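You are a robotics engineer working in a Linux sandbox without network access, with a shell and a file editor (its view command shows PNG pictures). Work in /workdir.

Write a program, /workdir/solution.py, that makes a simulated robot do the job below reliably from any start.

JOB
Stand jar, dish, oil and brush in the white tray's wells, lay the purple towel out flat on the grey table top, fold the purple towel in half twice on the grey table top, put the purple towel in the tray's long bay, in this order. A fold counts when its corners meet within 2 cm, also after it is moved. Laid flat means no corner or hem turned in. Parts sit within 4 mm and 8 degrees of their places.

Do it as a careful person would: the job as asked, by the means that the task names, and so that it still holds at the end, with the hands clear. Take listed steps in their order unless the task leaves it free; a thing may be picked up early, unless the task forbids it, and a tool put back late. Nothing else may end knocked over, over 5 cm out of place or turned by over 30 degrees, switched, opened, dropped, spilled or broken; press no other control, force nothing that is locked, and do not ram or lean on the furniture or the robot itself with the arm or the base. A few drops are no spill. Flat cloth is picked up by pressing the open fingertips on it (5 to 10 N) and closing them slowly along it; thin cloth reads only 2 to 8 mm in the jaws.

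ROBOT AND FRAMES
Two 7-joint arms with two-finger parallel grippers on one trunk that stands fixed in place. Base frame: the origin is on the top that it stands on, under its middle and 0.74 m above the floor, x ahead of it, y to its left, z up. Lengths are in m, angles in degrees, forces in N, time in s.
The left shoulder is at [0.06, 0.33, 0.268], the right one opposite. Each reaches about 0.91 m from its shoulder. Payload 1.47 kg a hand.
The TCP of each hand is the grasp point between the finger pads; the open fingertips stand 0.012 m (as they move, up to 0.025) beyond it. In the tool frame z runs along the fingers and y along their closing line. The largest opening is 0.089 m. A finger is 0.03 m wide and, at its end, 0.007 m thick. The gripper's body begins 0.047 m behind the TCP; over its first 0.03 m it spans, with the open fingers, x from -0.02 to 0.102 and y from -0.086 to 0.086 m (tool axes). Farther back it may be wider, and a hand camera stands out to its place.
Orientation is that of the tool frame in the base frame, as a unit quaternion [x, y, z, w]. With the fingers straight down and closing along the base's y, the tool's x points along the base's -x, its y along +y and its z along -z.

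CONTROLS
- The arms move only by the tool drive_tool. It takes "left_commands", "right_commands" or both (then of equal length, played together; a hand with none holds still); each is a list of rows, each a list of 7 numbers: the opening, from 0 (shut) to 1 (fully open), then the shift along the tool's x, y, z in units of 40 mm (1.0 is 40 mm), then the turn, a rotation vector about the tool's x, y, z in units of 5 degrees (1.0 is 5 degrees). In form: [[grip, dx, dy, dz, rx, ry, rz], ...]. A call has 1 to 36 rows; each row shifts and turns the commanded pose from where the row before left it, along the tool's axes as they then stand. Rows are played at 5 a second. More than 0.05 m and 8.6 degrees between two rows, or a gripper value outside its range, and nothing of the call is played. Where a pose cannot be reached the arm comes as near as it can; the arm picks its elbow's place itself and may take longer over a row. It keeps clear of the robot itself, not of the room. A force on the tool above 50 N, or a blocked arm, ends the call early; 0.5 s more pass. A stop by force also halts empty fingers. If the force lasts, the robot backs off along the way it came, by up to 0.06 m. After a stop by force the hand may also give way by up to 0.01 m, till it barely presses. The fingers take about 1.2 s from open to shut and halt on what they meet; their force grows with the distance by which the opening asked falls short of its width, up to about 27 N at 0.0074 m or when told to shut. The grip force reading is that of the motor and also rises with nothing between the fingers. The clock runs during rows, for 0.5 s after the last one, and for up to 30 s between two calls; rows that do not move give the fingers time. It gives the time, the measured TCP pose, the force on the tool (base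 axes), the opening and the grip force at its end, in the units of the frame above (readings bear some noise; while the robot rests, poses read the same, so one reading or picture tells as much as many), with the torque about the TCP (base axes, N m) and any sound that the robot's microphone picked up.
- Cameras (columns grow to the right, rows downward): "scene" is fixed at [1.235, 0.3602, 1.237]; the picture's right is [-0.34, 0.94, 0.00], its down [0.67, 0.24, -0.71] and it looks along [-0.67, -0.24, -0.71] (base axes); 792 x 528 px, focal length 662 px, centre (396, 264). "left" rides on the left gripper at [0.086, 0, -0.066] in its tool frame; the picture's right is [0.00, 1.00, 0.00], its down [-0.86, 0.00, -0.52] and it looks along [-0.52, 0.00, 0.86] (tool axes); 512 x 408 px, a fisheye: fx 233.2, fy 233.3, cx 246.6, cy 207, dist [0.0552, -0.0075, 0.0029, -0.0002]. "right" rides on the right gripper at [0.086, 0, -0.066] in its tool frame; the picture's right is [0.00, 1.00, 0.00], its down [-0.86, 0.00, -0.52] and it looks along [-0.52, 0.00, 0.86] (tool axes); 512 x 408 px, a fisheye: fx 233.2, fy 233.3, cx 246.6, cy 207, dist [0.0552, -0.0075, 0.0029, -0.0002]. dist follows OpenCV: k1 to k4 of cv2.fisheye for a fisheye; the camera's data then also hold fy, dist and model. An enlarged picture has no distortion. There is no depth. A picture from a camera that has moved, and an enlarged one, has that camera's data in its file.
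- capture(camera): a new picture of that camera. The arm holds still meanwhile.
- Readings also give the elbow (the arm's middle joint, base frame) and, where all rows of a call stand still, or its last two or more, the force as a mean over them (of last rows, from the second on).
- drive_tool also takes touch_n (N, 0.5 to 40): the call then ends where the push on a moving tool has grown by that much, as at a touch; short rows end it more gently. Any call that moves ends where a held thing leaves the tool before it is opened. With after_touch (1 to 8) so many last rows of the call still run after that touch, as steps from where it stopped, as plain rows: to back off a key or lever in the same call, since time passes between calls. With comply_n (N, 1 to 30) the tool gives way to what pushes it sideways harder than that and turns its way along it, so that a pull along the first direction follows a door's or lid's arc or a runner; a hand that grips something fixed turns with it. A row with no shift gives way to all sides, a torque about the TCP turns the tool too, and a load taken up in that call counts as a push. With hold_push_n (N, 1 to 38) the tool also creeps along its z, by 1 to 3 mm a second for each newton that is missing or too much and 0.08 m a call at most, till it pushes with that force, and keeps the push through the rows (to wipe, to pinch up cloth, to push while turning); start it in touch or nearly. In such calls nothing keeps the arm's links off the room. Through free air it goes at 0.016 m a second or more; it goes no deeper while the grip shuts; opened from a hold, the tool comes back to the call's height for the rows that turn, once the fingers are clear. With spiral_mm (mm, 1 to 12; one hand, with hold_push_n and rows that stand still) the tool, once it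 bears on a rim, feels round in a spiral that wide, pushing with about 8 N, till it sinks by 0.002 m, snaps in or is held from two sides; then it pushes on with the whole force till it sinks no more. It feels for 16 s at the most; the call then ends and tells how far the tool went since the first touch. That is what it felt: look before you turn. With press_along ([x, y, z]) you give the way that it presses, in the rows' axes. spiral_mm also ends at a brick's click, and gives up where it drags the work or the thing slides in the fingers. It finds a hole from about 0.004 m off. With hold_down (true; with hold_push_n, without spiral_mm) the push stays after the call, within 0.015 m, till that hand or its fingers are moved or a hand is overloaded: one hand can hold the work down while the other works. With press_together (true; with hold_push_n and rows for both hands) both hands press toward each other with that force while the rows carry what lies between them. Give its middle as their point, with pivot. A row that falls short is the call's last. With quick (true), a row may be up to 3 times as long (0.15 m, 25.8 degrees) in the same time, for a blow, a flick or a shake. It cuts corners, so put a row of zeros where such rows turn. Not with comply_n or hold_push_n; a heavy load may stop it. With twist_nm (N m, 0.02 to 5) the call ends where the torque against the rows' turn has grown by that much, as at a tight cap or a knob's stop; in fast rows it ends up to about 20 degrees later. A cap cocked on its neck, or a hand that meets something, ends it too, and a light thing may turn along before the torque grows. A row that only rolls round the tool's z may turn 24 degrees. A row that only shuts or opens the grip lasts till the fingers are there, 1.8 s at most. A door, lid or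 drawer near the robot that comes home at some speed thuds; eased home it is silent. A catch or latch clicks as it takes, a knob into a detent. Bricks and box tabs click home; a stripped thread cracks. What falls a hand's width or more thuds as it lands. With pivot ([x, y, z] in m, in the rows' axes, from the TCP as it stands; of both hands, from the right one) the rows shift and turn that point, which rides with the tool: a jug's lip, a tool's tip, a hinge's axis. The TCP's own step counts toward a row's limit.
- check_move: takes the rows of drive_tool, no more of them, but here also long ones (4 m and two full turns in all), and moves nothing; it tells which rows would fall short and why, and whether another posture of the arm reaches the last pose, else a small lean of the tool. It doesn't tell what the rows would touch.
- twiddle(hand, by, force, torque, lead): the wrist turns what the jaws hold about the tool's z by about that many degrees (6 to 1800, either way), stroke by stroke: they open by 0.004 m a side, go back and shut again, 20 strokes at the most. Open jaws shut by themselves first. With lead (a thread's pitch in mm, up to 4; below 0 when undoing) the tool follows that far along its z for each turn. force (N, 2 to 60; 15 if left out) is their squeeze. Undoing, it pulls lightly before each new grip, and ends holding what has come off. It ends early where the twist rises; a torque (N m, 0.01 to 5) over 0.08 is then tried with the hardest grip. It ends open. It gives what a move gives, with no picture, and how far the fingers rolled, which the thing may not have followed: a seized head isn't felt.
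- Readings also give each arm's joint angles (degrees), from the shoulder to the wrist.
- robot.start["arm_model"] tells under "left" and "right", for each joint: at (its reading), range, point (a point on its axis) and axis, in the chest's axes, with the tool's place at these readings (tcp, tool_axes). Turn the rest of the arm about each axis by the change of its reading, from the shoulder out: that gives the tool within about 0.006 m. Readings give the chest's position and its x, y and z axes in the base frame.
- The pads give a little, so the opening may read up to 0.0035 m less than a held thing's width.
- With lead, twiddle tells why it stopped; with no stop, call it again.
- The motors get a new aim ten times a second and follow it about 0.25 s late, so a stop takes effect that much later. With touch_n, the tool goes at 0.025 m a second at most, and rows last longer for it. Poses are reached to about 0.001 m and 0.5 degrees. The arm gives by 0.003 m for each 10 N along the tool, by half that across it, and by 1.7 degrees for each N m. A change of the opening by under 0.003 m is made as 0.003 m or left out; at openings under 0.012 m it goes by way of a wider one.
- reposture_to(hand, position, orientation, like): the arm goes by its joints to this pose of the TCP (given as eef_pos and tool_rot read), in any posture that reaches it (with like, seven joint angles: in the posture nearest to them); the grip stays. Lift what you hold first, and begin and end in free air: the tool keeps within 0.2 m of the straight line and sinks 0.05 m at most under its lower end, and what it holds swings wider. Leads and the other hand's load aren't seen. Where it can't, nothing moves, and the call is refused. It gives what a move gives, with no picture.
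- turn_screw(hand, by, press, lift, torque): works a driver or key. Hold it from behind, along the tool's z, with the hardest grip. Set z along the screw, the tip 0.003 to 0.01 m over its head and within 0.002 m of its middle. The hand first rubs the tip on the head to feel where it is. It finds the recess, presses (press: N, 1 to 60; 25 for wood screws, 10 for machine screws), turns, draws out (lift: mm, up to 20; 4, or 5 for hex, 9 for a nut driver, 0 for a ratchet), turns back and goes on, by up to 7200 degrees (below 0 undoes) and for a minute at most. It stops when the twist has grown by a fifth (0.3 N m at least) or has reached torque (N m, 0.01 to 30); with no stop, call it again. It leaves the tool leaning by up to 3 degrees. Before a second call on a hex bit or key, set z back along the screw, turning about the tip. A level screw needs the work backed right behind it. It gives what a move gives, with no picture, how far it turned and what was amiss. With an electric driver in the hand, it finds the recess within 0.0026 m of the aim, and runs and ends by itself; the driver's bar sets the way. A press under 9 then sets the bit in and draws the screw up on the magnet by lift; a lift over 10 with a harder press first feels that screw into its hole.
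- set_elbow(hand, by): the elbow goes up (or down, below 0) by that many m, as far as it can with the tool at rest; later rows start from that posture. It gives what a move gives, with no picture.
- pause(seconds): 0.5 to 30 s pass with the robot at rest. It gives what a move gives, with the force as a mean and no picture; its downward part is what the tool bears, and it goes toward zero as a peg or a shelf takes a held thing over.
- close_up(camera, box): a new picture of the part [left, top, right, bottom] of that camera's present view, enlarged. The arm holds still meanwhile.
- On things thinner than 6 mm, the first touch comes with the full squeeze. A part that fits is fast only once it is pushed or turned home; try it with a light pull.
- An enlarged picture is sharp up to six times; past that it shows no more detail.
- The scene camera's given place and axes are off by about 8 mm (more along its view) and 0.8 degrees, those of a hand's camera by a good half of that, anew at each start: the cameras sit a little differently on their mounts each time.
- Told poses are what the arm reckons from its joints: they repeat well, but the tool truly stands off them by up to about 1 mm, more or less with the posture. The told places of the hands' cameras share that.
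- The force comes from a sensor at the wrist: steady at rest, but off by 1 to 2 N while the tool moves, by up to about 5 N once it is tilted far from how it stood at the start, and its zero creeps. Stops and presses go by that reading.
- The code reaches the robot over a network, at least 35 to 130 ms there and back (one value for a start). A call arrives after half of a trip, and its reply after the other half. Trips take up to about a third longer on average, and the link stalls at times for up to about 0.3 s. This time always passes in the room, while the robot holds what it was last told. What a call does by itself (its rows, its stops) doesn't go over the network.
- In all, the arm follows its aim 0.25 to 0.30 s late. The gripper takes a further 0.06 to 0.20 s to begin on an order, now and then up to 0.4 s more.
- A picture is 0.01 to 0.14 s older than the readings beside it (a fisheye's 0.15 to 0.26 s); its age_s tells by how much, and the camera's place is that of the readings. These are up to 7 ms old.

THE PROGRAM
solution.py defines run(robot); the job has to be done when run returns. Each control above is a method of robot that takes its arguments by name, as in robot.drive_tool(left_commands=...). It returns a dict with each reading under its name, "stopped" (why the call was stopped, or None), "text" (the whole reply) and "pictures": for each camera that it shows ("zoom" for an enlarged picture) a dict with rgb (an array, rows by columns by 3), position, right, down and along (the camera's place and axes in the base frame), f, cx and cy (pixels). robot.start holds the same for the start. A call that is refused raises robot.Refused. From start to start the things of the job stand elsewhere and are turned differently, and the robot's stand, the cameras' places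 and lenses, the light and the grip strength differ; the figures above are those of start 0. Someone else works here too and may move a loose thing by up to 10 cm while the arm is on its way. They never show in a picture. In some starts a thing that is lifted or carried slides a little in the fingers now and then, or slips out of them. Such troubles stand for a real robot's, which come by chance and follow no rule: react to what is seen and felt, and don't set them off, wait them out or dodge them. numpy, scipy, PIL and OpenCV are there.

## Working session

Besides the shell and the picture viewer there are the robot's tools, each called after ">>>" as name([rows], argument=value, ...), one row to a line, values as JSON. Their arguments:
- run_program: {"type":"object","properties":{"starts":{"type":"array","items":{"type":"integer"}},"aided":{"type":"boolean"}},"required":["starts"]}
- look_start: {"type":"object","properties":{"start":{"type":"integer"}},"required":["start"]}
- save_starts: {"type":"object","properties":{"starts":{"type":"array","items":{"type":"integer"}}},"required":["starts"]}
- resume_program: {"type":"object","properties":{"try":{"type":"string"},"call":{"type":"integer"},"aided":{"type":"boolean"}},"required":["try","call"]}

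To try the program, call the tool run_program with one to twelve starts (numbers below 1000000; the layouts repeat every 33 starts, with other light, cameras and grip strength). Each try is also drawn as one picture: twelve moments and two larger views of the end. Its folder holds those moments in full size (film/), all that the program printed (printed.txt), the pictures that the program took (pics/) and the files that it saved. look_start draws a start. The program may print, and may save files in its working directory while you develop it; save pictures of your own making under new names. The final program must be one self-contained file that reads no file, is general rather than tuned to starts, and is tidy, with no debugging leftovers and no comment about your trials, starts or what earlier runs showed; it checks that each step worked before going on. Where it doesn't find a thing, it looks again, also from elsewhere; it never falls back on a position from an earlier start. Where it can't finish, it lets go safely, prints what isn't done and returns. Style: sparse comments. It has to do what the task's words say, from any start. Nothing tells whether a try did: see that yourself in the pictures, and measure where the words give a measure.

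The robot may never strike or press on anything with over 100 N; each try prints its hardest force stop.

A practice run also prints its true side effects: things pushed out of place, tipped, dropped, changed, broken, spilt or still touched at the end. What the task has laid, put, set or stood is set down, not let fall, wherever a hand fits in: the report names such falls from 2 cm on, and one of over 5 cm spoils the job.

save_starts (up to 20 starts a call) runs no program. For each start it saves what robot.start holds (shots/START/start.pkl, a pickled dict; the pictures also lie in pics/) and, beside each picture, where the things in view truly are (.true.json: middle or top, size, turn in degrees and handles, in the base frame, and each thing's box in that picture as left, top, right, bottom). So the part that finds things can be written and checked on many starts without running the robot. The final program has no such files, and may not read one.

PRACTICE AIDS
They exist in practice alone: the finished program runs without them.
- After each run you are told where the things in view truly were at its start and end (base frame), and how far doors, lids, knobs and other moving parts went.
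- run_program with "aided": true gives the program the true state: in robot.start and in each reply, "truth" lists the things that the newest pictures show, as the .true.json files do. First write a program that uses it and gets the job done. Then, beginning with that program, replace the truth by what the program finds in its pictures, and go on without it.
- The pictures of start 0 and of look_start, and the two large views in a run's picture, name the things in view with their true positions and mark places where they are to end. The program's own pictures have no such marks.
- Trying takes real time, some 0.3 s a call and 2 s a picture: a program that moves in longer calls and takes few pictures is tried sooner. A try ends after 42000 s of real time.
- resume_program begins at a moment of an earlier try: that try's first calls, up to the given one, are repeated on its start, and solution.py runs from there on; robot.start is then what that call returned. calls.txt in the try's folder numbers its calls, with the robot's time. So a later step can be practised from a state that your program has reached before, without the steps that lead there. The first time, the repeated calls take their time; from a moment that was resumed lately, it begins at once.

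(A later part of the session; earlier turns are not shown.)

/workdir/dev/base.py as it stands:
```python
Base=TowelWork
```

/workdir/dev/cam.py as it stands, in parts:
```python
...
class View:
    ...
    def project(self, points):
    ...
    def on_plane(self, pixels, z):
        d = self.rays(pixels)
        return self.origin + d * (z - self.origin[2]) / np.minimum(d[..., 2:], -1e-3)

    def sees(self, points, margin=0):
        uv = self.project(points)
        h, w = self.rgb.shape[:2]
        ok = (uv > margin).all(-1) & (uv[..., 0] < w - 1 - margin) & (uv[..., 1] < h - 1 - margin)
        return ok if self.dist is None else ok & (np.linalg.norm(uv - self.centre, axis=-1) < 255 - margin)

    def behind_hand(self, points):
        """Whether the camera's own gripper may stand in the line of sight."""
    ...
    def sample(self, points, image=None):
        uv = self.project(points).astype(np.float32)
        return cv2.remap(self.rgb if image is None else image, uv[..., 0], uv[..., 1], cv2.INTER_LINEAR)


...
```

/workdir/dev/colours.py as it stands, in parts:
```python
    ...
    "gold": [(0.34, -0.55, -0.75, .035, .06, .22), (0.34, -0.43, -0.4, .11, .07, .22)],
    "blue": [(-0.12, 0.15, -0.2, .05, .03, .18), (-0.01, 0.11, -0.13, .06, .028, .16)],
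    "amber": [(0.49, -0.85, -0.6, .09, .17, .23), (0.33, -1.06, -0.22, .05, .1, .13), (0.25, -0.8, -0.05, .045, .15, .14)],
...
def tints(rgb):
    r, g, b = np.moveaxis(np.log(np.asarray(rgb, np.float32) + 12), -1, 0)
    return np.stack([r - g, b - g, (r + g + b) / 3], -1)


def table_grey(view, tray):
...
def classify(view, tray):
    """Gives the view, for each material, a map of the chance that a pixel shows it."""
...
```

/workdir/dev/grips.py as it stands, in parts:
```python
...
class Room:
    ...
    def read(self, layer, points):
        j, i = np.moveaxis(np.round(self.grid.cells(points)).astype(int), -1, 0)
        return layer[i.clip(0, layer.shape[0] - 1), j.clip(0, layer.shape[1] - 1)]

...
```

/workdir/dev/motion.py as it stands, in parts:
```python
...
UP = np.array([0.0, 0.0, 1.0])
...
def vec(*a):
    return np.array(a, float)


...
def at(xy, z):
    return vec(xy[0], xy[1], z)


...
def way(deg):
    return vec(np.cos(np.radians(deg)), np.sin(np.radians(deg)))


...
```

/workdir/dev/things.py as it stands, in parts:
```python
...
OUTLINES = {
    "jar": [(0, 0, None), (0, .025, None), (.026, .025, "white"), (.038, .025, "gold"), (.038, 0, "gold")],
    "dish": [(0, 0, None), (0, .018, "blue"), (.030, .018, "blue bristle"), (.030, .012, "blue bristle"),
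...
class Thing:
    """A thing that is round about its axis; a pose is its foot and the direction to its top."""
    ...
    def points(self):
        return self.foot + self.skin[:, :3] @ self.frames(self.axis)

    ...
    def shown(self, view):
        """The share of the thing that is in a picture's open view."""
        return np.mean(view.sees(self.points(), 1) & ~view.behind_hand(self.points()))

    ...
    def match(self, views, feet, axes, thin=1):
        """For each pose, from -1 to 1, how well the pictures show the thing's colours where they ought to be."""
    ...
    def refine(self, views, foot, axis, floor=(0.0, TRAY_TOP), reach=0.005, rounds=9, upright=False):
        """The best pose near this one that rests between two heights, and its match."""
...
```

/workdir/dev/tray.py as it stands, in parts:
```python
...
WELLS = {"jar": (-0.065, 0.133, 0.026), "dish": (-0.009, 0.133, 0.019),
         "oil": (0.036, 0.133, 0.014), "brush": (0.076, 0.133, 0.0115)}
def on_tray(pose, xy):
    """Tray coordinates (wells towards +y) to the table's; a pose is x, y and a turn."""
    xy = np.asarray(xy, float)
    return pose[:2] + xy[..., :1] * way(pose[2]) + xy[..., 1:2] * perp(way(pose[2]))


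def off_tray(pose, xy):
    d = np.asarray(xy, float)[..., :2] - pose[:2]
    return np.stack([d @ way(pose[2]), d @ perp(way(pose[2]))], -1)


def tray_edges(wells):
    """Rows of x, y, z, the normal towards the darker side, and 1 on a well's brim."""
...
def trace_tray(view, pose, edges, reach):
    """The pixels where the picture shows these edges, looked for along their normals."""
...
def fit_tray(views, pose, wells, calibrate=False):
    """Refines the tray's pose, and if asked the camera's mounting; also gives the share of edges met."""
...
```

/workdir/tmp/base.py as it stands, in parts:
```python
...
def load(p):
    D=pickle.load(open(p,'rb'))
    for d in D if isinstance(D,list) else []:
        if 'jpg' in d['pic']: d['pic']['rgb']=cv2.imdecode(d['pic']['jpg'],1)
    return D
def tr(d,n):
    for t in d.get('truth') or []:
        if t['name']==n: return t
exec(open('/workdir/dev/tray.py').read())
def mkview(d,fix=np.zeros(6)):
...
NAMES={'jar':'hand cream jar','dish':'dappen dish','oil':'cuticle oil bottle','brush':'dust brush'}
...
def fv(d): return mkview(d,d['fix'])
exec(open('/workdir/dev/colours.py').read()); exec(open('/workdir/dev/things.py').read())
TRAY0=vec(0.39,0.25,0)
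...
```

View /workdir/tmp/a.jpg

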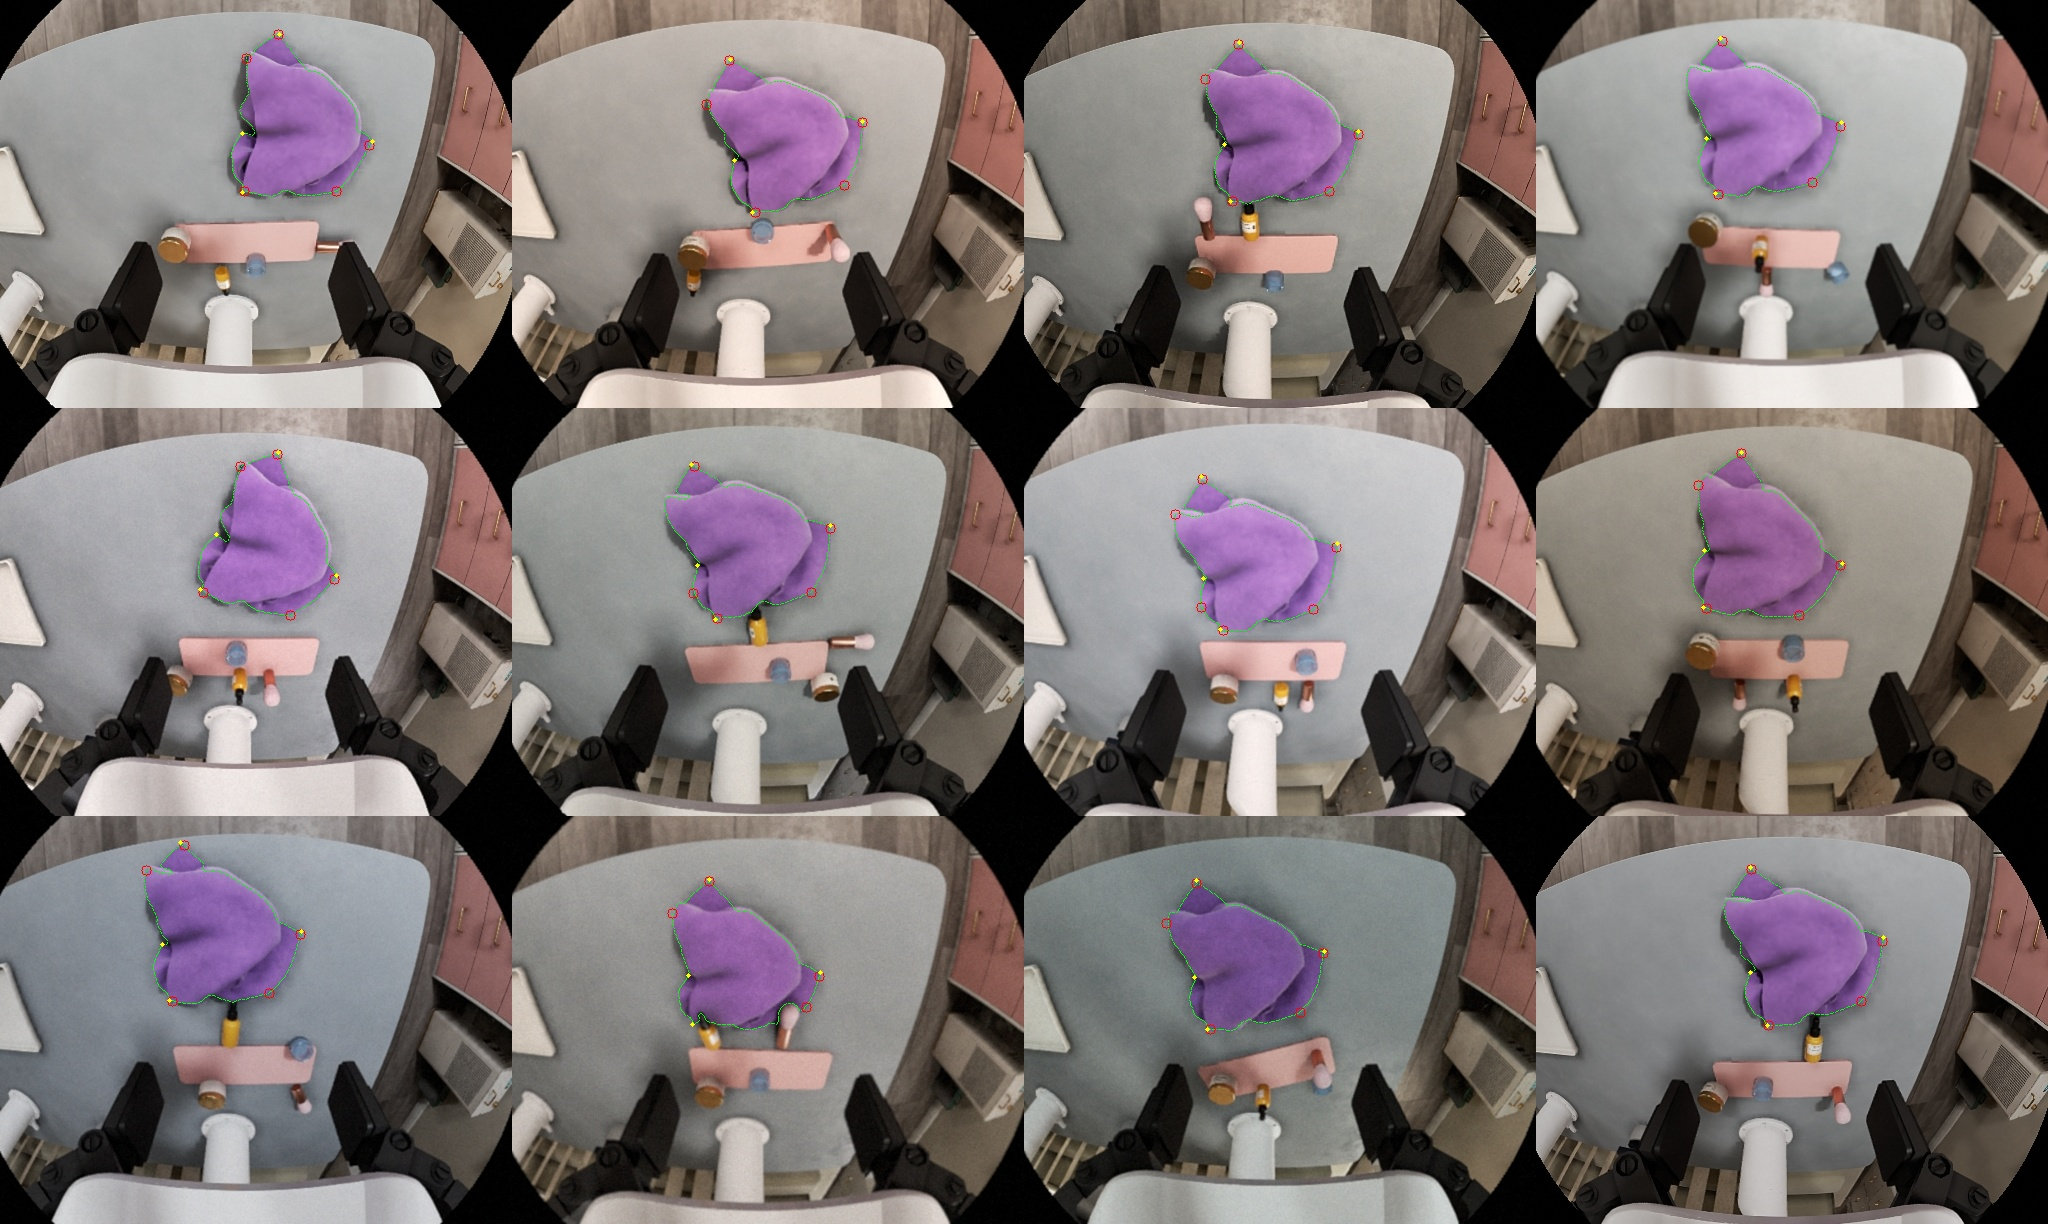

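>>> run_program(starts=[0,3,7,11], aided=true)

```text
start 0: the program ran to its end; ended at 2375 s after 1318 calls; force stops 0; side effects: none; picture: runs/040_start0/film.png
truly, at the start (base frame, m): manicure tray middle [0.312, 0.238, 0.009], turned -98.0 degrees; hand cream jar middle [0.237, -0.255, 0.024], turned 22.0 degrees; dappen dish middle [0.228, -0.388, 0.02], turned -107.0 degrees; cuticle oil bottle middle [0.316, -0.495, 0.044], turned 0.0 degrees; dust brush middle [0.199, -0.51, 0.013], turned -85.0 degrees; purple towel middle [0.48, -0.365, 0.022], its own corners [[0.4, -0.291, 0.027], [0.607, -0.33, 0.004], [0.48, -0.478, 0.003], [0.477, -0.289, 0.007]], 27% lying open; grey table top top [0.225, -0.05, 0.0], turned 90.0 degrees; tray's long bay top [0.276, 0.243, 0.004], turned -98.0 degrees
truly, at the end (base frame, m): manicure tray middle [0.41, 0.42, 0.009], turned -90.0 degrees; hand cream jar middle [0.419, -0.071, 0.019], turned 31.0 degrees; dappen dish middle [0.228, -0.388, 0.02], turned -107.0 degrees; cuticle oil bottle middle [0.316, -0.495, 0.044], turned 0.0 degrees; dust brush middle [0.199, -0.51, 0.013], turned -85.0 degrees; purple towel middle [0.48, -0.365, 0.022], its own corners [[0.4, -0.291, 0.027], [0.607, -0.33, 0.004], [0.48, -0.478, 0.003], [0.477, -0.289, 0.007]], 27% lying open; grey table top top [0.225, -0.05, 0.0], turned 90.0 degrees; tray's long bay top [0.374, 0.42, 0.004], turned -90.0 degrees; care board middle [0.279, -0.385, 0.003], turned 93.0 degrees
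EXC wells(); log('WELLS DONE',A.now())
    ~~~~~~~~~~~~^^
  File "solution.py", line 1258, in fill_wells
    raise Failed("the wells could not be filled")
<run_path>.Failed: the wells could not be filled

start 3: the program ran to its end; ended at 1288 s after 847 calls; force stops 0; side effects: none; picture: runs/040_start3/film.png
truly, at the start (base frame, m): manicure tray middle [0.359, 0.288, 0.009], turned -176.0 degrees; hand cream jar middle [0.303, -0.252, 0.024], turned 85.0 degrees; dappen dish middle [0.298, -0.496, 0.021], turned -130.0 degrees; cuticle oil bottle middle [0.29, -0.441, 0.044], turned -80.0 degrees; dust brush middle [0.214, -0.353, 0.038], turned 13.0 degrees; purple towel middle [0.45, -0.299, 0.022], its own corners [[0.372, -0.222, 0.027], [0.578, -0.267, 0.004], [0.447, -0.412, 0.003], [0.449, -0.222, 0.007]], 27% lying open; grey table top top [0.225, -0.05, 0.0], turned 90.0 degrees; tray's long bay top [0.357, 0.324, 0.004], turned -176.0 degrees
truly, at the end (base frame, m): manicure tray middle [0.414, 0.421, 0.009], turned -90.0 degrees; hand cream jar middle [0.555, 0.458, 0.036], turned 78.0 degrees; dappen dish middle [0.298, -0.496, 0.021], turned -130.0 degrees; cuticle oil bottle middle [0.29, -0.441, 0.044], turned -80.0 degrees; dust brush middle [0.214, -0.353, 0.038], turned 13.0 degrees; purple towel middle [0.451, -0.299, 0.022], its own corners [[0.372, -0.222, 0.027], [0.578, -0.267, 0.004], [0.447, -0.412, 0.003], [0.449, -0.222, 0.007]], 27% lying open; grey table top top [0.225, -0.05, 0.0], turned 90.0 degrees; tray's long bay top [0.378, 0.421, 0.004], turned -90.0 degrees; care board middle [0.278, -0.387, 0.003], turned 95.0 degrees
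EXC wells(); log('WELLS DONE',A.now())
    ~~~~~~~~~~~~^^
  File "solution.py", line 1258, in fill_wells
    raise Failed("the wells could not be filled")
<run_path>.Failed: the wells could not be filled

start 7: the program ran to its end; ended at 2522 s after 1334 calls; force stops 0; side effects: none; picture: runs/040_start7/film.png
truly, at the start (base frame, m): manicure tray middle [0.397, 0.309, 0.009], turned 33.0 degrees; hand cream jar middle [0.214, -0.238, 0.024], turned 135.0 degrees; dappen dish middle [0.239, -0.335, 0.021], turned 76.0 degrees; cuticle oil bottle middle [0.34, -0.42, 0.013], turned -91.0 degrees; dust brush middle [0.216, -0.474, 0.044], turned -154.0 degrees; purple towel middle [0.471, -0.399, 0.022], its own corners [[0.374, -0.348, 0.027], [0.585, -0.331, 0.004], [0.501, -0.508, 0.003], [0.448, -0.326, 0.007]], 27% lying open; grey table top top [0.225, -0.05, 0.0], turned 90.0 degrees; tray's long bay top [0.416, 0.278, 0.004], turned 33.0 degrees; care board middle [0.242, -0.37, 0.003], turned 91.0 degrees
truly, at the end (base frame, m): manicure tray middle [0.411, 0.42, 0.009], turned -90.0 degrees; hand cream jar middle [0.432, -0.009, 0.019], turned 137.0 degrees; dappen dish middle [0.239, -0.335, 0.021], turned 76.0 degrees; cuticle oil bottle middle [0.34, -0.42, 0.013], turned -91.0 degrees; dust brush middle [0.216, -0.474, 0.044], turned -154.0 degrees; purple towel middle [0.471, -0.399, 0.022], its own corners [[0.374, -0.348, 0.027], [0.585, -0.331, 0.004], [0.501, -0.508, 0.003], [0.448, -0.326, 0.007]], 27% lying open; grey table top top [0.225, -0.05, 0.0], turned 90.0 degrees; tray's long bay top [0.375, 0.42, 0.004], turned -90.0 degrees; care board middle [0.242, -0.37, 0.003], turned 91.0 degrees
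EXC wells(); log('WELLS DONE',A.now())
    ~~~~~~~~~~~~^^
  File "solution.py", line 1258, in fill_wells
    raise Failed("the wells could not be filled")
<run_path>.Failed: the wells could not be filled

start 11: the program ran to its end; ended at 1976 s after 1219 calls; force stops 0; side effects: none; picture: runs/040_start11/film.png
truly, at the start (base frame, m): manicure tray middle [0.339, 0.3, 0.009], turned -110.0 degrees; hand cream jar middle [0.287, -0.246, 0.025], turned -173.0 degrees; dappen dish middle [0.237, -0.384, 0.021], turned -84.0 degrees; cuticle oil bottle middle [0.174, -0.322, 0.013], turned 94.0 degrees; dust brush middle [0.267, -0.531, 0.012], turned 13.0 degrees; purple towel middle [0.468, -0.441, 0.022], its own corners [[0.39, -0.364, 0.027], [0.596, -0.411, 0.004], [0.463, -0.554, 0.003], [0.468, -0.365, 0.007]], 27% lying open; grey table top top [0.225, -0.05, 0.0], turned 90.0 degrees; tray's long bay top [0.305, 0.312, 0.004], turned -110.0 degrees; care board middle [0.272, -0.368, 0.003], turned 91.0 degrees
truly, at the end (base frame, m): manicure tray middle [0.409, 0.42, 0.009], turned -90.0 degrees; hand cream jar middle [0.543, 0.485, 0.023], turned 139.0 degrees; dappen dish middle [0.237, -0.384, 0.021], turned -84.0 degrees; cuticle oil bottle middle [0.174, -0.322, 0.013], turned 94.0 degrees; dust brush middle [0.267, -0.531, 0.012], turned 13.0 degrees; purple towel middle [0.468, -0.441, 0.022], its own corners [[0.39, -0.364, 0.027], [0.596, -0.411, 0.004], [0.463, -0.554, 0.003], [0.468, -0.365, 0.007]], 27% lying open; grey table top top [0.225, -0.05, 0.0], turned 90.0 degrees; tray's long bay top [0.373, 0.42, 0.004], turned -90.0 degrees; care board middle [0.272, -0.368, 0.003], turned 91.0 degrees
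EXC wells(); log('WELLS DONE',A.now())
    ~~~~~~~~~~~~^^
  File "solution.py", line 1258, in fill_wells
    raise Failed("the wells could not be filled")
<run_path>.Failed: the wells could not be filled
```

```bash
cd /workdir; for s in 0 3 7 11; do echo == $s; head -22 runs/040_start$s/log.txt | cut -c1-220; done
```

```text
== 0
calibrated [16 27s] left array([-0.0059, -0.0025,  0.013 , -0.002 , -0.0007, -0.0009])
calibrated [29 49s] right array([ 0.0036,  0.0024,  0.0078, -0.0005, -0.0033,  0.0107])
tray [45 79s] [  0.4108   0.4195 -90.0314] from [  0.3119   0.2376 -98.3052]
survey [55 91s] [ 0.26 -0.38] | jar e[-1, 2, 0] tilt 14/13 0.49 | dish e[-1, 0, 0] tilt 17/20 0.88 | oil e[-1, 0, 2] tilt 0/0 0.28 | brush e[-1, 1, 0] tilt 86/86 0.49
 hover True jar e[0, 1, 1] tilt 14/13 0.40
 shut [62 107s] right jar True w 49.6 sc 31 hd 102 lean -35 pitch -21 dz 0.3
 carried True [399, -15, 34] hd 102 miss [0, 1, 34] j [ 49.  21.   1. 117. -20.  57. -39.]
 hover True jar e[-1, 0, 0] tilt 0/0 0.90
!! put back
tray [104 185s] [  0.4105   0.4199 -90.026 ] from [  0.4105   0.4199 -90.026 ]
survey [115 200s] [ 0.3994 -0.0208] | jar e[-1, 0, 0] tilt 0/0 0.40 | dish e[-1, 0, 0] tilt 17/20 0.88 | oil e[-1, 0, 2] tilt 0/0 0.28 | brush e[-1, 1, 0] tilt 86/86 0.49
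 hover True jar e[0, 0, 0] tilt 0/0 0.88
!! put back
tray [149 264s] [  0.4105   0.4197 -90.0524] from [  0.4105   0.4197 -90.0524]
survey [159 278s] [ 0.3989 -0.0207] | jar e[-1, 0, 0] tilt 0/0 0.39 | dish e[-1, 0, 0] tilt 17/20 0.88 | oil e[-1, 0, 2] tilt 0/0 0.28 | brush e[-1, 1, 0] tilt 86/86 0.49
 hover True jar e[0, 0, 0] tilt 0/0 0.89
!! put back
tray [193 343s] [  0.4104   0.4196 -89.9995] from [  0.4104   0.4196 -89.9995]
survey [203 357s] [ 0.3977 -0.0209] | jar e[-2, 0, 0] tilt 0/0 0.39 | dish e[-1, 0, 0] tilt 17/20 0.88 | oil e[-1, 0, 2] tilt 0/0 0.28 | brush e[-1, 1, 0] tilt 86/86 0.49
 hover True jar e[-1, 0, 0] tilt 0/0 0.88
!! put back
tray [237 422s] [  0.4104   0.4198 -90.0068] from [  0.4104   0.4198 -90.0068]
== 3
calibrated [16 26s] left array([-0.0011,  0.003 ,  0.0072,  0.0005,  0.0047, -0.0031])
calibrated [29 47s] right array([ 0.005 , -0.0048, -0.0064,  0.0025, -0.0015,  0.0059])
tray [45 79s] [  0.4126   0.4225 -90.1646] from [   0.3581    0.2905 -176.4764]
survey [55 90s] [ 0.26 -0.38] | jar e[-1, 1, 0] tilt 14/13 0.58 | dish e[-2, 0, 0] tilt 0/0 0.79 | oil e[-2, 0, 3] tilt 0/0 0.30 | brush e[-1, 0, 0] tilt 0/0 0.47
 hover True jar e[0, 0, 1] tilt 15/13 0.16
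 shut [62 105s] right jar True w 51.5 sc 31 hd 117 lean -29 pitch -14 dz -0.0
!! [64 108s] drive_tool stopped in row 5 (right hand): the held thing left the tool; the commanded pose is now the measured one []
 carried False [439, -57, 33] hd 115 miss [-73, -125, 37] j [ 31.  -3.   5. 151. -34.  42. -52.]
survey [77 123s] [ 0.3636 -0.1782] | jar e[-1, -1, 0] tilt 0/0 0.42 | dish e[-2, 0, 0] tilt 0/0 0.79 | oil e[-2, 0, 3] tilt 0/0 0.30 | brush e[-1, 0, 0] tilt 0/0 0.47
 hover False jar e[-1, -1, 0] tilt 0/0 False
survey [91 141s] [ 0.3388 -0.239 ] | jar e[-1, 0, 0] tilt 0/0 0.46 | dish e[-2, 0, 0] tilt 0/0 0.79 | oil e[-2, 0, 3] tilt 0/0 0.30 | brush e[-1, 0, 0] tilt 0/0 0.40
 hover False jar e[-1, 0, 0] tilt 0/0 False
survey [105 160s] [ 0.3389 -0.2383] | jar e[-1, 0, 0] tilt 0/0 0.47 | dish e[-2, 0, 0] tilt 0/0 0.79 | oil e[-2, 0, 3] tilt 0/0 0.30 | brush e[-1, 0, 1] tilt 0/0 0.40
 hover False jar e[-1, 0, 0] tilt 0/0 False
survey [119 177s] [ 0.3387 -0.2383] | jar e[-1, 0, 0] tilt 0/0 0.47 | dish e[-2, 0, 0] tilt 0/0 0.79 | oil e[-2, 0, 3] tilt 0/0 0.30 | brush e[0, 0, 1] tilt 0/0 0.40
 hover False jar e[-1, 0, 0] tilt 0/0 False
survey [133 196s] [ 0.339  -0.2384] | jar e[-1, 0, 0] tilt 0/0 0.47 | dish e[-2, 0, 0] tilt 0/0 0.79 | oil e[-2, 0, 3] tilt 0/0 0.30 | brush e[-1, 0, 0] tilt 0/0 0.40
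 hover False jar e[-1, 0, 0] tilt 0/0 False
survey [147 214s] [ 0.3389 -0.2383] | jar e[-1, 0, 0] tilt 0/0 0.47 | dish e[-2, 0, 0] tilt 0/0 0.79 | oil e[-2, 0, 3] tilt 0/0 0.30 | brush e[0, 0, 0] tilt 0/0 0.41
 hover False jar e[-1, 0, 0] tilt 0/0 False
survey [161 232s] [ 0.3391 -0.2383] | jar e[-1, 0, 0] tilt 0/0 0.47 | dish e[-2, 0, 0] tilt 0/0 0.79 | oil e[-2, 0, 3] tilt 0/0 0.30 | brush e[-1, 0, 0] tilt 0/0 0.40
 hover False jar e[-1, 0, 0] tilt 0/0 False
== 7
calibrated [16 26s] left array([-0.0035, -0.0005, -0.    ,  0.0003,  0.001 , -0.0039])
calibrated [29 47s] right array([ 0.0074, -0.0038, -0.0009, -0.    , -0.0049,  0.0029])
tray [46 81s] [  0.4104   0.4199 -90.1898] from [ 0.3963  0.3095 32.9735]
survey [56 92s] [ 0.26 -0.38] | jar e[-1, 2, 0] tilt 11/13 0.39 | dish e[-1, 1, 0] tilt 0/0 0.86 | oil e[0, 1, 0] tilt 92/90 0.64 | brush e[-2, 1, -2] tilt 0/0 0.37
 hover True jar e[-1, 1, 0] tilt 12/13 0.72
 shut [63 113s] right jar True w 49.6 sc 31 hd 100 lean -35 pitch -23 dz 0.3
 carried True [439, -14, 34] hd 99 miss [0, 1, 35] j [ 49.  27.  -2. 107. -20.  62. -40.]
 hover True jar e[-1, 0, 0] tilt 0/0 0.95
!! put back
tray [105 196s] [  0.4103   0.4203 -90.1481] from [  0.4103   0.4203 -90.1481]
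survey [116 210s] [ 0.4387 -0.021 ] | jar e[-1, 1, 0] tilt 0/0 0.59 | dish e[-1, 1, 0] tilt 0/0 0.86 | oil e[0, 1, 0] tilt 92/90 0.64 | brush e[-2, 1, -2] tilt 0/0 0.37
 hover True jar e[-1, 1, 0] tilt 0/0 0.94
!! put back
tray [150 283s] [  0.4104   0.4202 -90.1447] from [  0.4104   0.4202 -90.1447]
survey [160 299s] [ 0.4382 -0.0201] | jar e[0, 1, 0] tilt 0/0 0.58 | dish e[-1, 1, 0] tilt 0/0 0.86 | oil e[0, 1, 0] tilt 92/90 0.64 | brush e[-2, 1, -2] tilt 0/0 0.37
 hover True jar e[-1, 1, 0] tilt 0/0 0.95
!! put back
tray [194 371s] [  0.4106   0.4203 -90.1716] from [  0.4106   0.4203 -90.1716]
survey [204 386s] [ 0.4384 -0.0202] | jar e[-1, 1, 0] tilt 0/0 0.59 | dish e[-1, 1, 0] tilt 0/0 0.86 | oil e[0, 1, 0] tilt 92/90 0.64 | brush e[-2, 1, -2] tilt 0/0 0.37
 hover True jar e[-1, 1, 0] tilt 0/0 0.94
!! put back
tray [238 458s] [  0.4105   0.4203 -90.1454] from [  0.4105   0.4203 -90.1454]
== 11
calibrated [16 28s] left array([ 0.0007, -0.0028,  0.0075,  0.0001, -0.0027, -0.0111])
calibrated [29 49s] right array([-0.0053, -0.013 ,  0.0059,  0.0027,  0.0021,  0.003 ])
tray [45 79s] [  0.4102   0.4204 -89.9334] from [   0.3394    0.3008 -110.0942]
survey [55 91s] [ 0.26 -0.38] | jar e[0, 2, -6] tilt 0/0 0.57 | dish e[2, 0, -4] tilt 0/0 0.85 | oil e[4, -1, 0] tilt 91/90 0.45 | brush e[3, 2, 2] tilt 88/86 0.40
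 hover True jar e[-1, 1, -6] tilt 0/0 0.88
 shut [62 105s] right jar True w 49.2 sc 32 hd 21 lean -8 pitch -8 dz 0.6
 carried True [442, -19, 35] hd 19 miss [0, 0, 35] j [ 30.  22.   9. 115.  -1.  51.  20.]
 hover True jar e[0, 1, 0] tilt 0/0 0.81
!! put back
tray [104 182s] [  0.4099   0.4212 -90.0535] from [  0.4099   0.4212 -90.0535]
survey [115 198s] [ 0.4407 -0.019 ] | jar e[1, 2, 0] tilt 0/0 0.55 | dish e[2, 0, -4] tilt 0/0 0.85 | oil e[4, -1, 0] tilt 91/90 0.45 | brush e[3, 2, 2] tilt 88/86 0.40
 hover True jar e[0, 1, 0] tilt 0/0 0.79
!! [135 238s] drive_tool stopped in row 6 (left hand): the held thing left the tool; the commanded pose is now the measured one []
 carried False [544, 485, 45] hd -90 miss [-29, -396, 31] j [ 12.  21.  16. 117.  -8.  42. -56.]
survey [148 253s] [0.5149 0.089 ] | jar e[-1, 2, 0] tilt 0/0 0.66 | dish e[2, 0, -4] tilt 0/0 0.85 | oil e[4, -1, 0] tilt 91/90 0.45 | brush e[3, 2, 2] tilt 88/86 0.40
 hover True jar e[0, 1, 0] tilt 0/0 0.81
!! put back
tray [181 311s] [  0.4098   0.4212 -90.0139] from [  0.4098   0.4212 -90.0139]
survey [191 325s] [0.4728 0.0462] | jar e[1, 3, 0] tilt 0/0 0.53 | dish e[2, 0, -4] tilt 0/0 0.85 | oil e[4, -1, 0] tilt 91/90 0.45 | brush e[3, 2, 2] tilt 88/86 0.40
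 hover True jar e[0, 2, 0] tilt 0/0 0.74
!! put back
tray [225 384s] [  0.4095   0.4212 -90.0207] from [  0.4095   0.4212 -90.0207]
```

```bash
cd /workdir && ls -la runs/040_start*/views.pkl; cat > tmp/t1.py <<'E'
exec(open('/workdir/tmp/base.py').read())
ims=[]
for s in (0,3,7,11):
    D=load('/workdir/runs/040_start%d/views.pkl'%s)
    k=0
    for d in D:
        if d['tag']=='' and d['n']>60 and d['cam']=='left' and d['state']['left_grip_width']<0.06:
            v=fv(d); pose,_,met=fit_tray([v],d['tray'],[]); e=tray_edges([]); px,ee=trace_tray(v,d['tray'],e,0.003)
            print(s,d['n'],met,pose-d['tray'],len(px),len(e),d['state']['left_eef_pos'])
            im=np.ascontiguousarray(v.rgb[...,::-1])
            for p in v.project(np.c_[on_tray(d['tray'],e[:,:2]),e[:,2]]): cv2.circle(im,tuple(p.astype(int).tolist()),1,(0,0,255),-1)
            for p in px: cv2.circle(im,tuple(p.astype(int).tolist()),1,(0,255,0),-1)
            ims.append(im); break
    if s==3:
        for d in D:
            if d['tag']=='hover' and 85<d['n']<100:
                v=classify(fv(d),d['tray']); th=Thing('jar'); T=tr(d,NAMES['jar']); th.foot=vec(*T['centre'])-UP*0.019
                print('hover',d['cam'],th.match([v],th.foot[None],UP[None]),th.shown(v),table_grey(v,d['tray']),d['state'][d['cam']+'_eef_pos'])
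                im=np.ascontiguousarray(v.rgb[...,::-1])
                for p in v.project(th.points()): cv2.circle(im,tuple(p.astype(int).tolist()),1,(0,255,0),-1)
                ims.append(cv2.resize(im,(512,408))); break
while len(ims)%3: ims.append(ims[0]*0)
cv2.imwrite('/workdir/tmp/a.jpg',np.vstack([np.hstack(ims[i:i+3]) for i in range(0,len(ims),3)]))
E
python3 tmp/t1.py; grep -v "survey\|^tray" runs/040_start3/log.txt | sed -n 8,60p | cut -c1-150 | uniq -c -w 14; grep -v "survey\|^tray\|hover True" runs/040_start11/log.txt | cut -c1-150 | uniq -c -w 10
```

```text
-rw-r--r-- 1 agent agent 20801917 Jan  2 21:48 runs/040_start0/views.pkl
-rw-r--r-- 1 agent agent 20188135 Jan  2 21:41 runs/040_start11/views.pkl
-rw-r--r-- 1 agent agent 16713263 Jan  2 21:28 runs/040_start3/views.pkl
-rw-r--r-- 1 agent agent 21930379 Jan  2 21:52 runs/040_start7/views.pkl
0 94 0.0 [0. 0. 0.] 32 188 [0.5438, 0.4851, 0.0766]
3 379 0.0 [0. 0. 0.] 34 188 [0.5479, 0.4864, 0.0771]
hover right [-0.4934] 1.0 [-0.0205  0.0306  5.0038] [0.3382, -0.2383, 0.1213]
7 95 0.0 [0. 0. 0.] 32 188 [0.545, 0.4845, 0.0774]
11 94 0.0 [0. 0. 0.] 32 188 [0.5441, 0.485, 0.0768]
     13  hover False jar e[-1, 0, 0] tilt 0/0 False
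      1  hover True jar e[-1, 0, 0] tilt 0/0 0.63
      1  shut [280 392s] right jar True w 49.6 sc 32 hd -12 lean 0 pitch 0 dz 0.8
      1  carried True [400, -20, 31] hd -18 miss [0, 0, 35] j [ 28.  14.  15. 130.  -6.  37.  64.]
      1  hover True jar e[-1, 1, 0] tilt 0/0 0.99
      1 !! [307 439s] drive_tool stopped in row 2 (left hand): the held thing left the tool; the commanded pose is now the measured one []
      1  carried False [548, 486, 45] hd -90 miss [-148, -505, 30] j [ 27.  17.  19. 124.  -9.  40. -38.]
      1  hover True jar e[-1, 0, 0] tilt 0/0 0.98
      1 !! [343 502s] drive_tool stopped in row 17 (left hand): the held thing left the tool; the commanded pose is now the measured one []
      1  carried False [548, 486, 45] hd -90 miss [15, -188, 32] j [ -4.  19.   8. 120.  -3.  42. -85.]
      1  hover True jar e[-2, 0, 0] tilt 0/0 0.99
      1 !! put back
      1  hover True jar e[-2, 1, 0] tilt 0/0 0.99
      1 !! put back
      1  hover True jar e[-1, 0, 0] tilt 0/0 0.98
      1 !! put back
      1  hover True jar e[-1, 0, 0] tilt 0/0 0.98
      1 !! put back
      1  hover True jar e[-1, 1, 0] tilt 0/0 0.98
      1 !! put back
      1  hover True jar e[-2, 0, 0] tilt 0/0 0.98
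      1 !! put back
      1  hover True jar e[-2, 0, 0] tilt 0/0 0.98
      1 !! put back
      1  hover True jar e[-2, 0, 0] tilt 0/0 0.98
      1 !! put back
      1  hover True jar e[-1, 1, 0] tilt 0/0 0.99
      1 !! put back
      1  hover True jar e[-2, 1, 0] tilt 0/0 0.99
      1 !! put back
      1  hover True jar e[-2, 0, 0] tilt 0/0 1.00
      1 !! put back
      1  hover True jar e[-2, 0, 0] tilt 0/0 0.98
      1 !! put back
      1 !! [841 1278s] drive_tool stopped in row 4 (left hand): the held thing left the tool; the commanded pose is now the measured one []
      1  carried False [539, 228, 40] hd -90 miss [22, 177, 61] j [-20.  17.  12. 118.  -5.  45. -95.]
      1 Traceback (most recent call last):
      1   File "solution.py", line 1570, in run
      1     A.fill_wells(); log('WELLS DONE',A.now())
      1     ~~~~~~~~~~~~^^
      1   File "solution.py", line 1258, in fill_wells
      2 calibrated [16 28s] left array([ 0.0007, -0.0028,  0.0075,  0.0001, -0.0027, -0.0111])
      1  shut [62 105s] right jar True w 49.2 sc 32 hd 21 lean -8 pitch -8 dz 0.6
      1  carried True [442, -19, 35] hd 19 miss [0, 0, 35] j [ 30.  22.   9. 115.  -1.  51.  20.]
      1 !! put back
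      1 !! [135 238s] drive_tool stopped in row 6 (left hand): the held thing left the tool; the commanded pose is now the measured one []
      1  carried False [544, 485, 45] hd -90 miss [-29, -396, 31] j [ 12.  21.  16. 117.  -8.  42. -56.]
      2 !! put back
      1 !! [256 440s] drive_tool stopped in row 10 (left hand): the held thing left the tool; the commanded pose is now the measured one []
      1  carried False [544, 486, 45] hd -90 miss [21, -113, 34] j [-13.  19.   9. 120.  -4.  42. -92.]
      1 !! put back
      1 !! [331 563s] drive_tool stopped in row 1 (left hand): the held thing left the tool; the commanded pose is now the measured one []
      1  carried False [544, 486, 45] hd -90 miss [13, -235, 30] j [ -9.  20.  18. 120.  -9.  41. -75.]
     19 !! put back
      1 !! [1159 1875s] drive_tool stopped in row 6 (left hand): the held thing left the tool; the commanded pose is now the measured one []
      1  carried False [543, 486, 45] hd -90 miss [21, -121, 33] j [-19.  19.  16. 119.  -8.  42. -89.]
      1  shut [1179 1906s] left jar True w 48.8 sc 30 hd 101 lean 64 pitch -31 dz 0.2
      1  carried True [441, -14, 31] hd 77 miss [1, -1, 37] j [-14.  28.  49. 129.  24.  24.  87.]
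      1 !! put back
      1 !! [1213 1965s] drive_tool stopped in row 1 (left hand): the held thing left the tool; the commanded pose is now the measured one []
      1  carried False [439, -22, 40] hd -90 miss [106, 502, 72] j [ -23.   15.    6.  118.   -3.   46. -106.]
      1 Traceback (most recent call last):
      1   File "solution.py", line 1570, in run
      1     A.fill_wells(); log('WELLS DONE',A.now())
      1     ~~~~~~~~~~~~^^
      1   File "solution.py", line 1258, in fill_wells
      1     raise Failed("the wells could not be filled")
      1 <run_path>.Failed: the wells could not be filled
      1 
```

View /workdir/tmp/a.jpg

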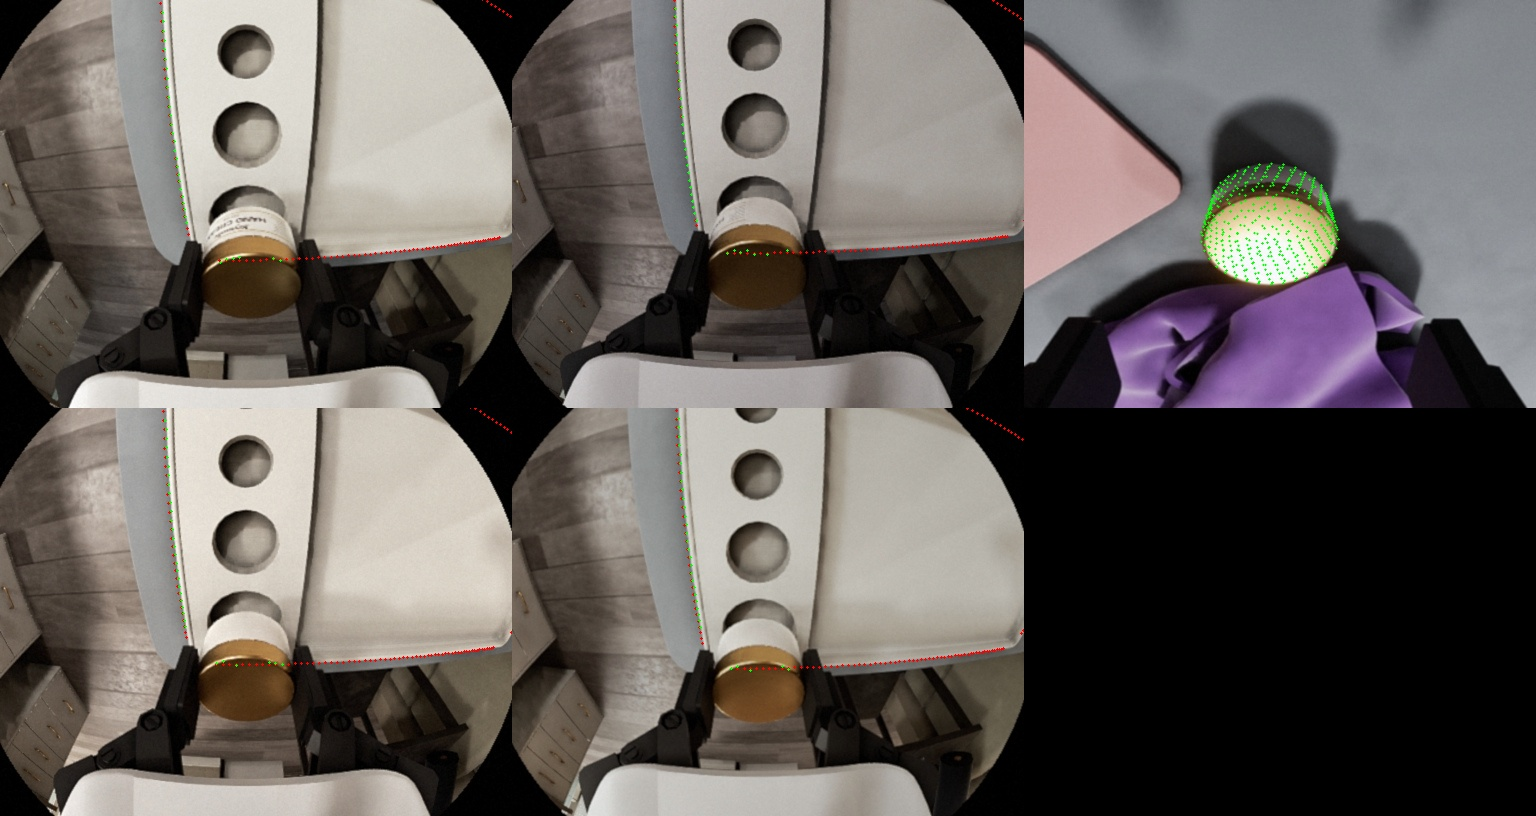

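```bash
cd /workdir && for s in 0 7; do grep -c "left the tool" runs/040_start$s/log.txt; done; ls runs/038_start3 runs/038_start24; cat > tmp/t2.py <<'E'
exec(open('/workdir/tmp/base.py').read())
D=load('/workdir/runs/040_start3/views.pkl')
for d in D:
    if d['tag']=='hover' and 85<d['n']<100:
        v=classify(fv(d),d['tray']); th=Thing('jar'); T=tr(d,NAMES['jar']); th.foot=vec(*T['centre'])-UP*0.019
        P=th.points(); P=P[P[:,2]>0.0375]; t=tints(v.sample(P[None]))[0]-table_grey(v,d['tray'])
        print(t[np.argsort(t[:,2])][::12]); break
for r in ('038_start3','038_start24','038_start0'):
    D=load('/workdir/runs/%s/views.pkl'%r)
    print(r,[(d['tag'],d.get('n'),d['cam'][0],round(d['state'][d['cam']+'_grip_width']*1000)) for d in D if d['tag'] not in('items',)][:70])
E
python3 tmp/t2.py
```

```text
0
0
runs/038_start24:
calls.txt
film.png
printed.txt
solution.py

runs/038_start3:
calls.txt
film.png
printed.txt
solution.py
views.pkl
[[ 0.192  -0.4012 -0.0267]
 [ 0.1388 -0.3472  0.2235]
 [ 0.1067 -0.2571  0.3521]
 [ 0.0769 -0.1924  0.4459]
 [ 0.0437 -0.0996  0.5222]
 [ 0.0128 -0.0538  0.5543]
 [ 0.0167 -0.0459  0.562 ]
 [ 0.0205 -0.0306  0.5722]]
038_start3 [('', None, 'l', 89), ('', None, 'l', 89), ('', None, 'l', 89), ('', None, 'l', 89), ('', None, 'l', 89), ('', None, 'l', 89), ('', None, 'l', 89), ('', None, 'l', 89), ('', None, 'r', 89), ('', None, 'r', 89), ('', None, 'r', 89), ('', None, 'r', 89), ('hover', None, 'r', 72), ('', None, 'l', 89), ('', None, 'l', 89), ('hover', None, 'l', 72), ('', None, 'l', 50), ('', None, 'l', 50), ('', None, 'l', 62), ('hover', None, 'r', 69), ('', None, 'l', 89), ('', None, 'l', 89), ('hover', None, 'l', 70), ('', None, 'l', 35), ('', None, 'l', 35), ('', None, 'l', 48), ('hover', None, 'r', 70), ('', None, 'l', 88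), ('', None, 'l', 88), ('hover', None, 'l', 70), ('', None, 'l', 26), ('', None, 'l', 26), ('', None, 'l', 38), ('hover', None, 'r', 70), ('', None, 'l', 89), ('', None, 'l', 89), ('hover', None, 'l', 69), ('', None, 'l', 28), ('', None, 'l', 28), ('', None, 'l', 41)]Traceback (most recent call last):
  File "/workdir/tmp/t2.py", line 9, in <module>
    D=load('/workdir/runs/%s/views.pkl'%r)
  File "<string>", line 5, in load
FileNotFoundError: [Errno 2] No such file or directory: '/workdir/runs/038_start24/views.pkl'
```

```bash
cd /workdir && python3 - <<'E'
import re
s=open('dev/colours.py').read()
s=s.replace('''    "blue": [''','''    "glare": [(0.11, -0.26, 0.35, .03, .08, .13)],
    "blue": [''')
open('dev/colours.py','w').write(s)
s=open('dev/things.py').read()
s=s.replace('''(.038, .025, "gold"), (.038, 0, "gold")],''','''(.038, .025, "gold"), (.038, 0, "gold glare label")],''')
open('dev/things.py','w').write(s)
s=open('dev/tray.py').read()
s+='''

def tray_agrees(view, pose, wells):
    """The share of the tray's edges in open view that the picture shows where this pose puts them."""
    edges = tray_edges(wells)
    spots = np.column_stack([on_tray(pose, edges[:, :2]), edges[:, 2]])
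    pixels, found = trace_tray(view, pose, edges, 0.006)
    off = ((off_tray(pose, view.on_plane(pixels, found[:, 2:3])) - found[:, :2]) * found[:, 3:5]).sum(1)
    return np.sum(np.abs(off) < 0.002) / max(np.sum(view.sees(spots, 4) & ~view.behind_hand(spots)), 1)
'''
open('dev/tray.py','w').write(s)
E
cat > tmp/t3.py <<'E'
exec(open('/workdir/tmp/base.py').read())
D=load('/workdir/runs/038_start3/views.pkl')
D=[d for d in D if d['tag']!='items'][12:]
W=list(WELLS); k=0
rng=np.random.default_rng(0)
for i,d in enumerate(D):
    w=d['state'][d['cam']+'_grip_width']
    if d['tag']=='' and w>0.085 and D[i-1]['tag']=='' and D[i-1]['state']['left_grip_width']>0.085:
        V=[fv(D[i-1]),fv(d)]; pose,_,met=fit_tray(V,d.get('tray',TRAY0) if d.get('tray') is not None else TRAY0,W[k:]); print('wells',k,pose,met); tray=pose
        V=[classify(v,pose) for v in V]
        for n in W[:k]:
            th=Thing(n); f0=at(on_tray(pose,WELLS[n][:2]),0.004)
            for dz in (0,0.013):
                foot,axis,fit=th.refine(V,f0+UP*dz,UP,(0,0.022),0.004); print('   ',n,np.round((foot-f0)*1000,1),'tilt %.1f fit %.2f'%(np.degrees(np.arccos(axis[2])),fit),[round(float(th.shown(v)),2) for v in V] if setattr(th,'foot',foot) is None else 0, th.match(V,(f0+UP*vec(0,.013)[:,None]),np.array([UP,UP])))
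        k+=1
    if d['tag']=='' and w<0.055 and d['cam']=='l'+'eft' and d['state']['left_eef_pos'][2]>0.065 and k and D[i-1]['tag']=='hover' or (d['tag']=='' and w<0.055):
        v=fv(d); print('  agree',k,round(w,3),np.round(d['state']['left_eef_pos'],3),'%.2f'%tray_agrees(v,tray,W[k:]),np.round([tray_agrees(v,tray+vec(*(way(a)*r),0),W[k:]) for a in (0,45,90,200) for r in (0.01,0.04)],2))
E
python3 tmp/t3.py
```

```text
wells 0 [0.3903 0.2481 0.5509] 0.65
  agree 1 0.05 [0.324 0.38  0.062] 0.05 [0.   0.43 0.   0.1  0.   0.   0.03 0.11]
  agree 1 0.05 [0.325 0.38  0.045] 0.08 [0.   0.62 0.11 0.   0.08 0.12 0.09 0.16]
wells 1 [0.3904 0.2483 0.5477] 0.579136690647482
    jar [ 1.5 -0.1  0.4] tilt 0.0 fit 0.94 [1.0, 1.0] [0.9236 0.4364]
    jar [2.3 0.1 2.1] tilt 0.0 fit 0.93 [1.0, 1.0] [0.9236 0.4364]
  agree 2 0.035 [0.38  0.381 0.064] 0.85 [0.   0.   0.   0.83 0.08 0.   0.08 0.08]
  agree 2 0.035 [0.381 0.381 0.045] 0.78 [0.   0.2  0.   0.2  0.11 0.   0.06 0.24]
  agree 2 0.048 [0.381 0.382 0.135] 0.93 [0.45 0.58 0.15 0.04 0.14 0.34 0.08 0.06]
wells 2 [0.3906 0.248  0.6714] 0.46458333333333335
    jar [ 0.9  0.  -0.5] tilt 0.0 fit 0.95 [1.0, 1.0] [0.9334 0.4257]
    jar [1.8 0.2 0.8] tilt 0.0 fit 0.94 [1.0, 1.0] [0.9334 0.4257]
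    dish [1.2 0.9 0.2] tilt 0.0 fit 0.18 [1.0, 1.0] [0.1169 0.0342]
    dish [-0.  10.8  7.4] tilt 20.9 fit 0.17 [1.0, 1.0] [0.1169 0.0342]
  agree 3 0.026 [0.425 0.382 0.068] 0.93 [0.   0.   0.12 0.   0.14 0.   0.11 0.25]
  agree 3 0.026 [0.426 0.381 0.049] 1.00 [0.   0.   0.   0.   0.1  0.   0.11 0.16]
  agree 3 0.038 [0.425 0.382 0.14 ] 0.57 [0.39 0.4  0.09 0.12 0.05 0.12 0.34 0.04]
wells 3 [0.3905 0.2479 0.6992] 0.4834123222748815
    jar [ 1.1  0.3 -0.5] tilt 0.0 fit 0.95 [1.0, 1.0] [0.9177 0.4112]
    jar [2.2 0.6 1.9] tilt 0.0 fit 0.92 [1.0, 1.0] [0.9177 0.4112]
    dish [ 1.3  0.9 -0.1] tilt 0.0 fit 0.18 [1.0, 1.0] [0.108 0.038]
    dish [-0.5  9.   6. ] tilt 24.5 fit 0.19 [1.0, 1.0] [0.108 0.038]
    oil [-0.7  0.9  0.5] tilt 0.0 fit 0.18 [1.0, 1.0] [0.1585 0.0043]
    oil [-0.7  0.9  0.7] tilt 0.0 fit 0.18 [1.0, 1.0] [0.1585 0.0043]
  agree 4 0.028 [0.465 0.382 0.078] 0.00 [0. 0. 0. 0. 0. 0. 0. 0.]
  agree 4 0.028 [0.466 0.381 0.059] 0.00 [0. 0. 0. 0. 0. 0. 0. 0.]
  agree 4 0.041 [0.466 0.382 0.149] 0.32 [0.36 0.31 0.   0.02 0.05 0.04 0.29 0.02]
```

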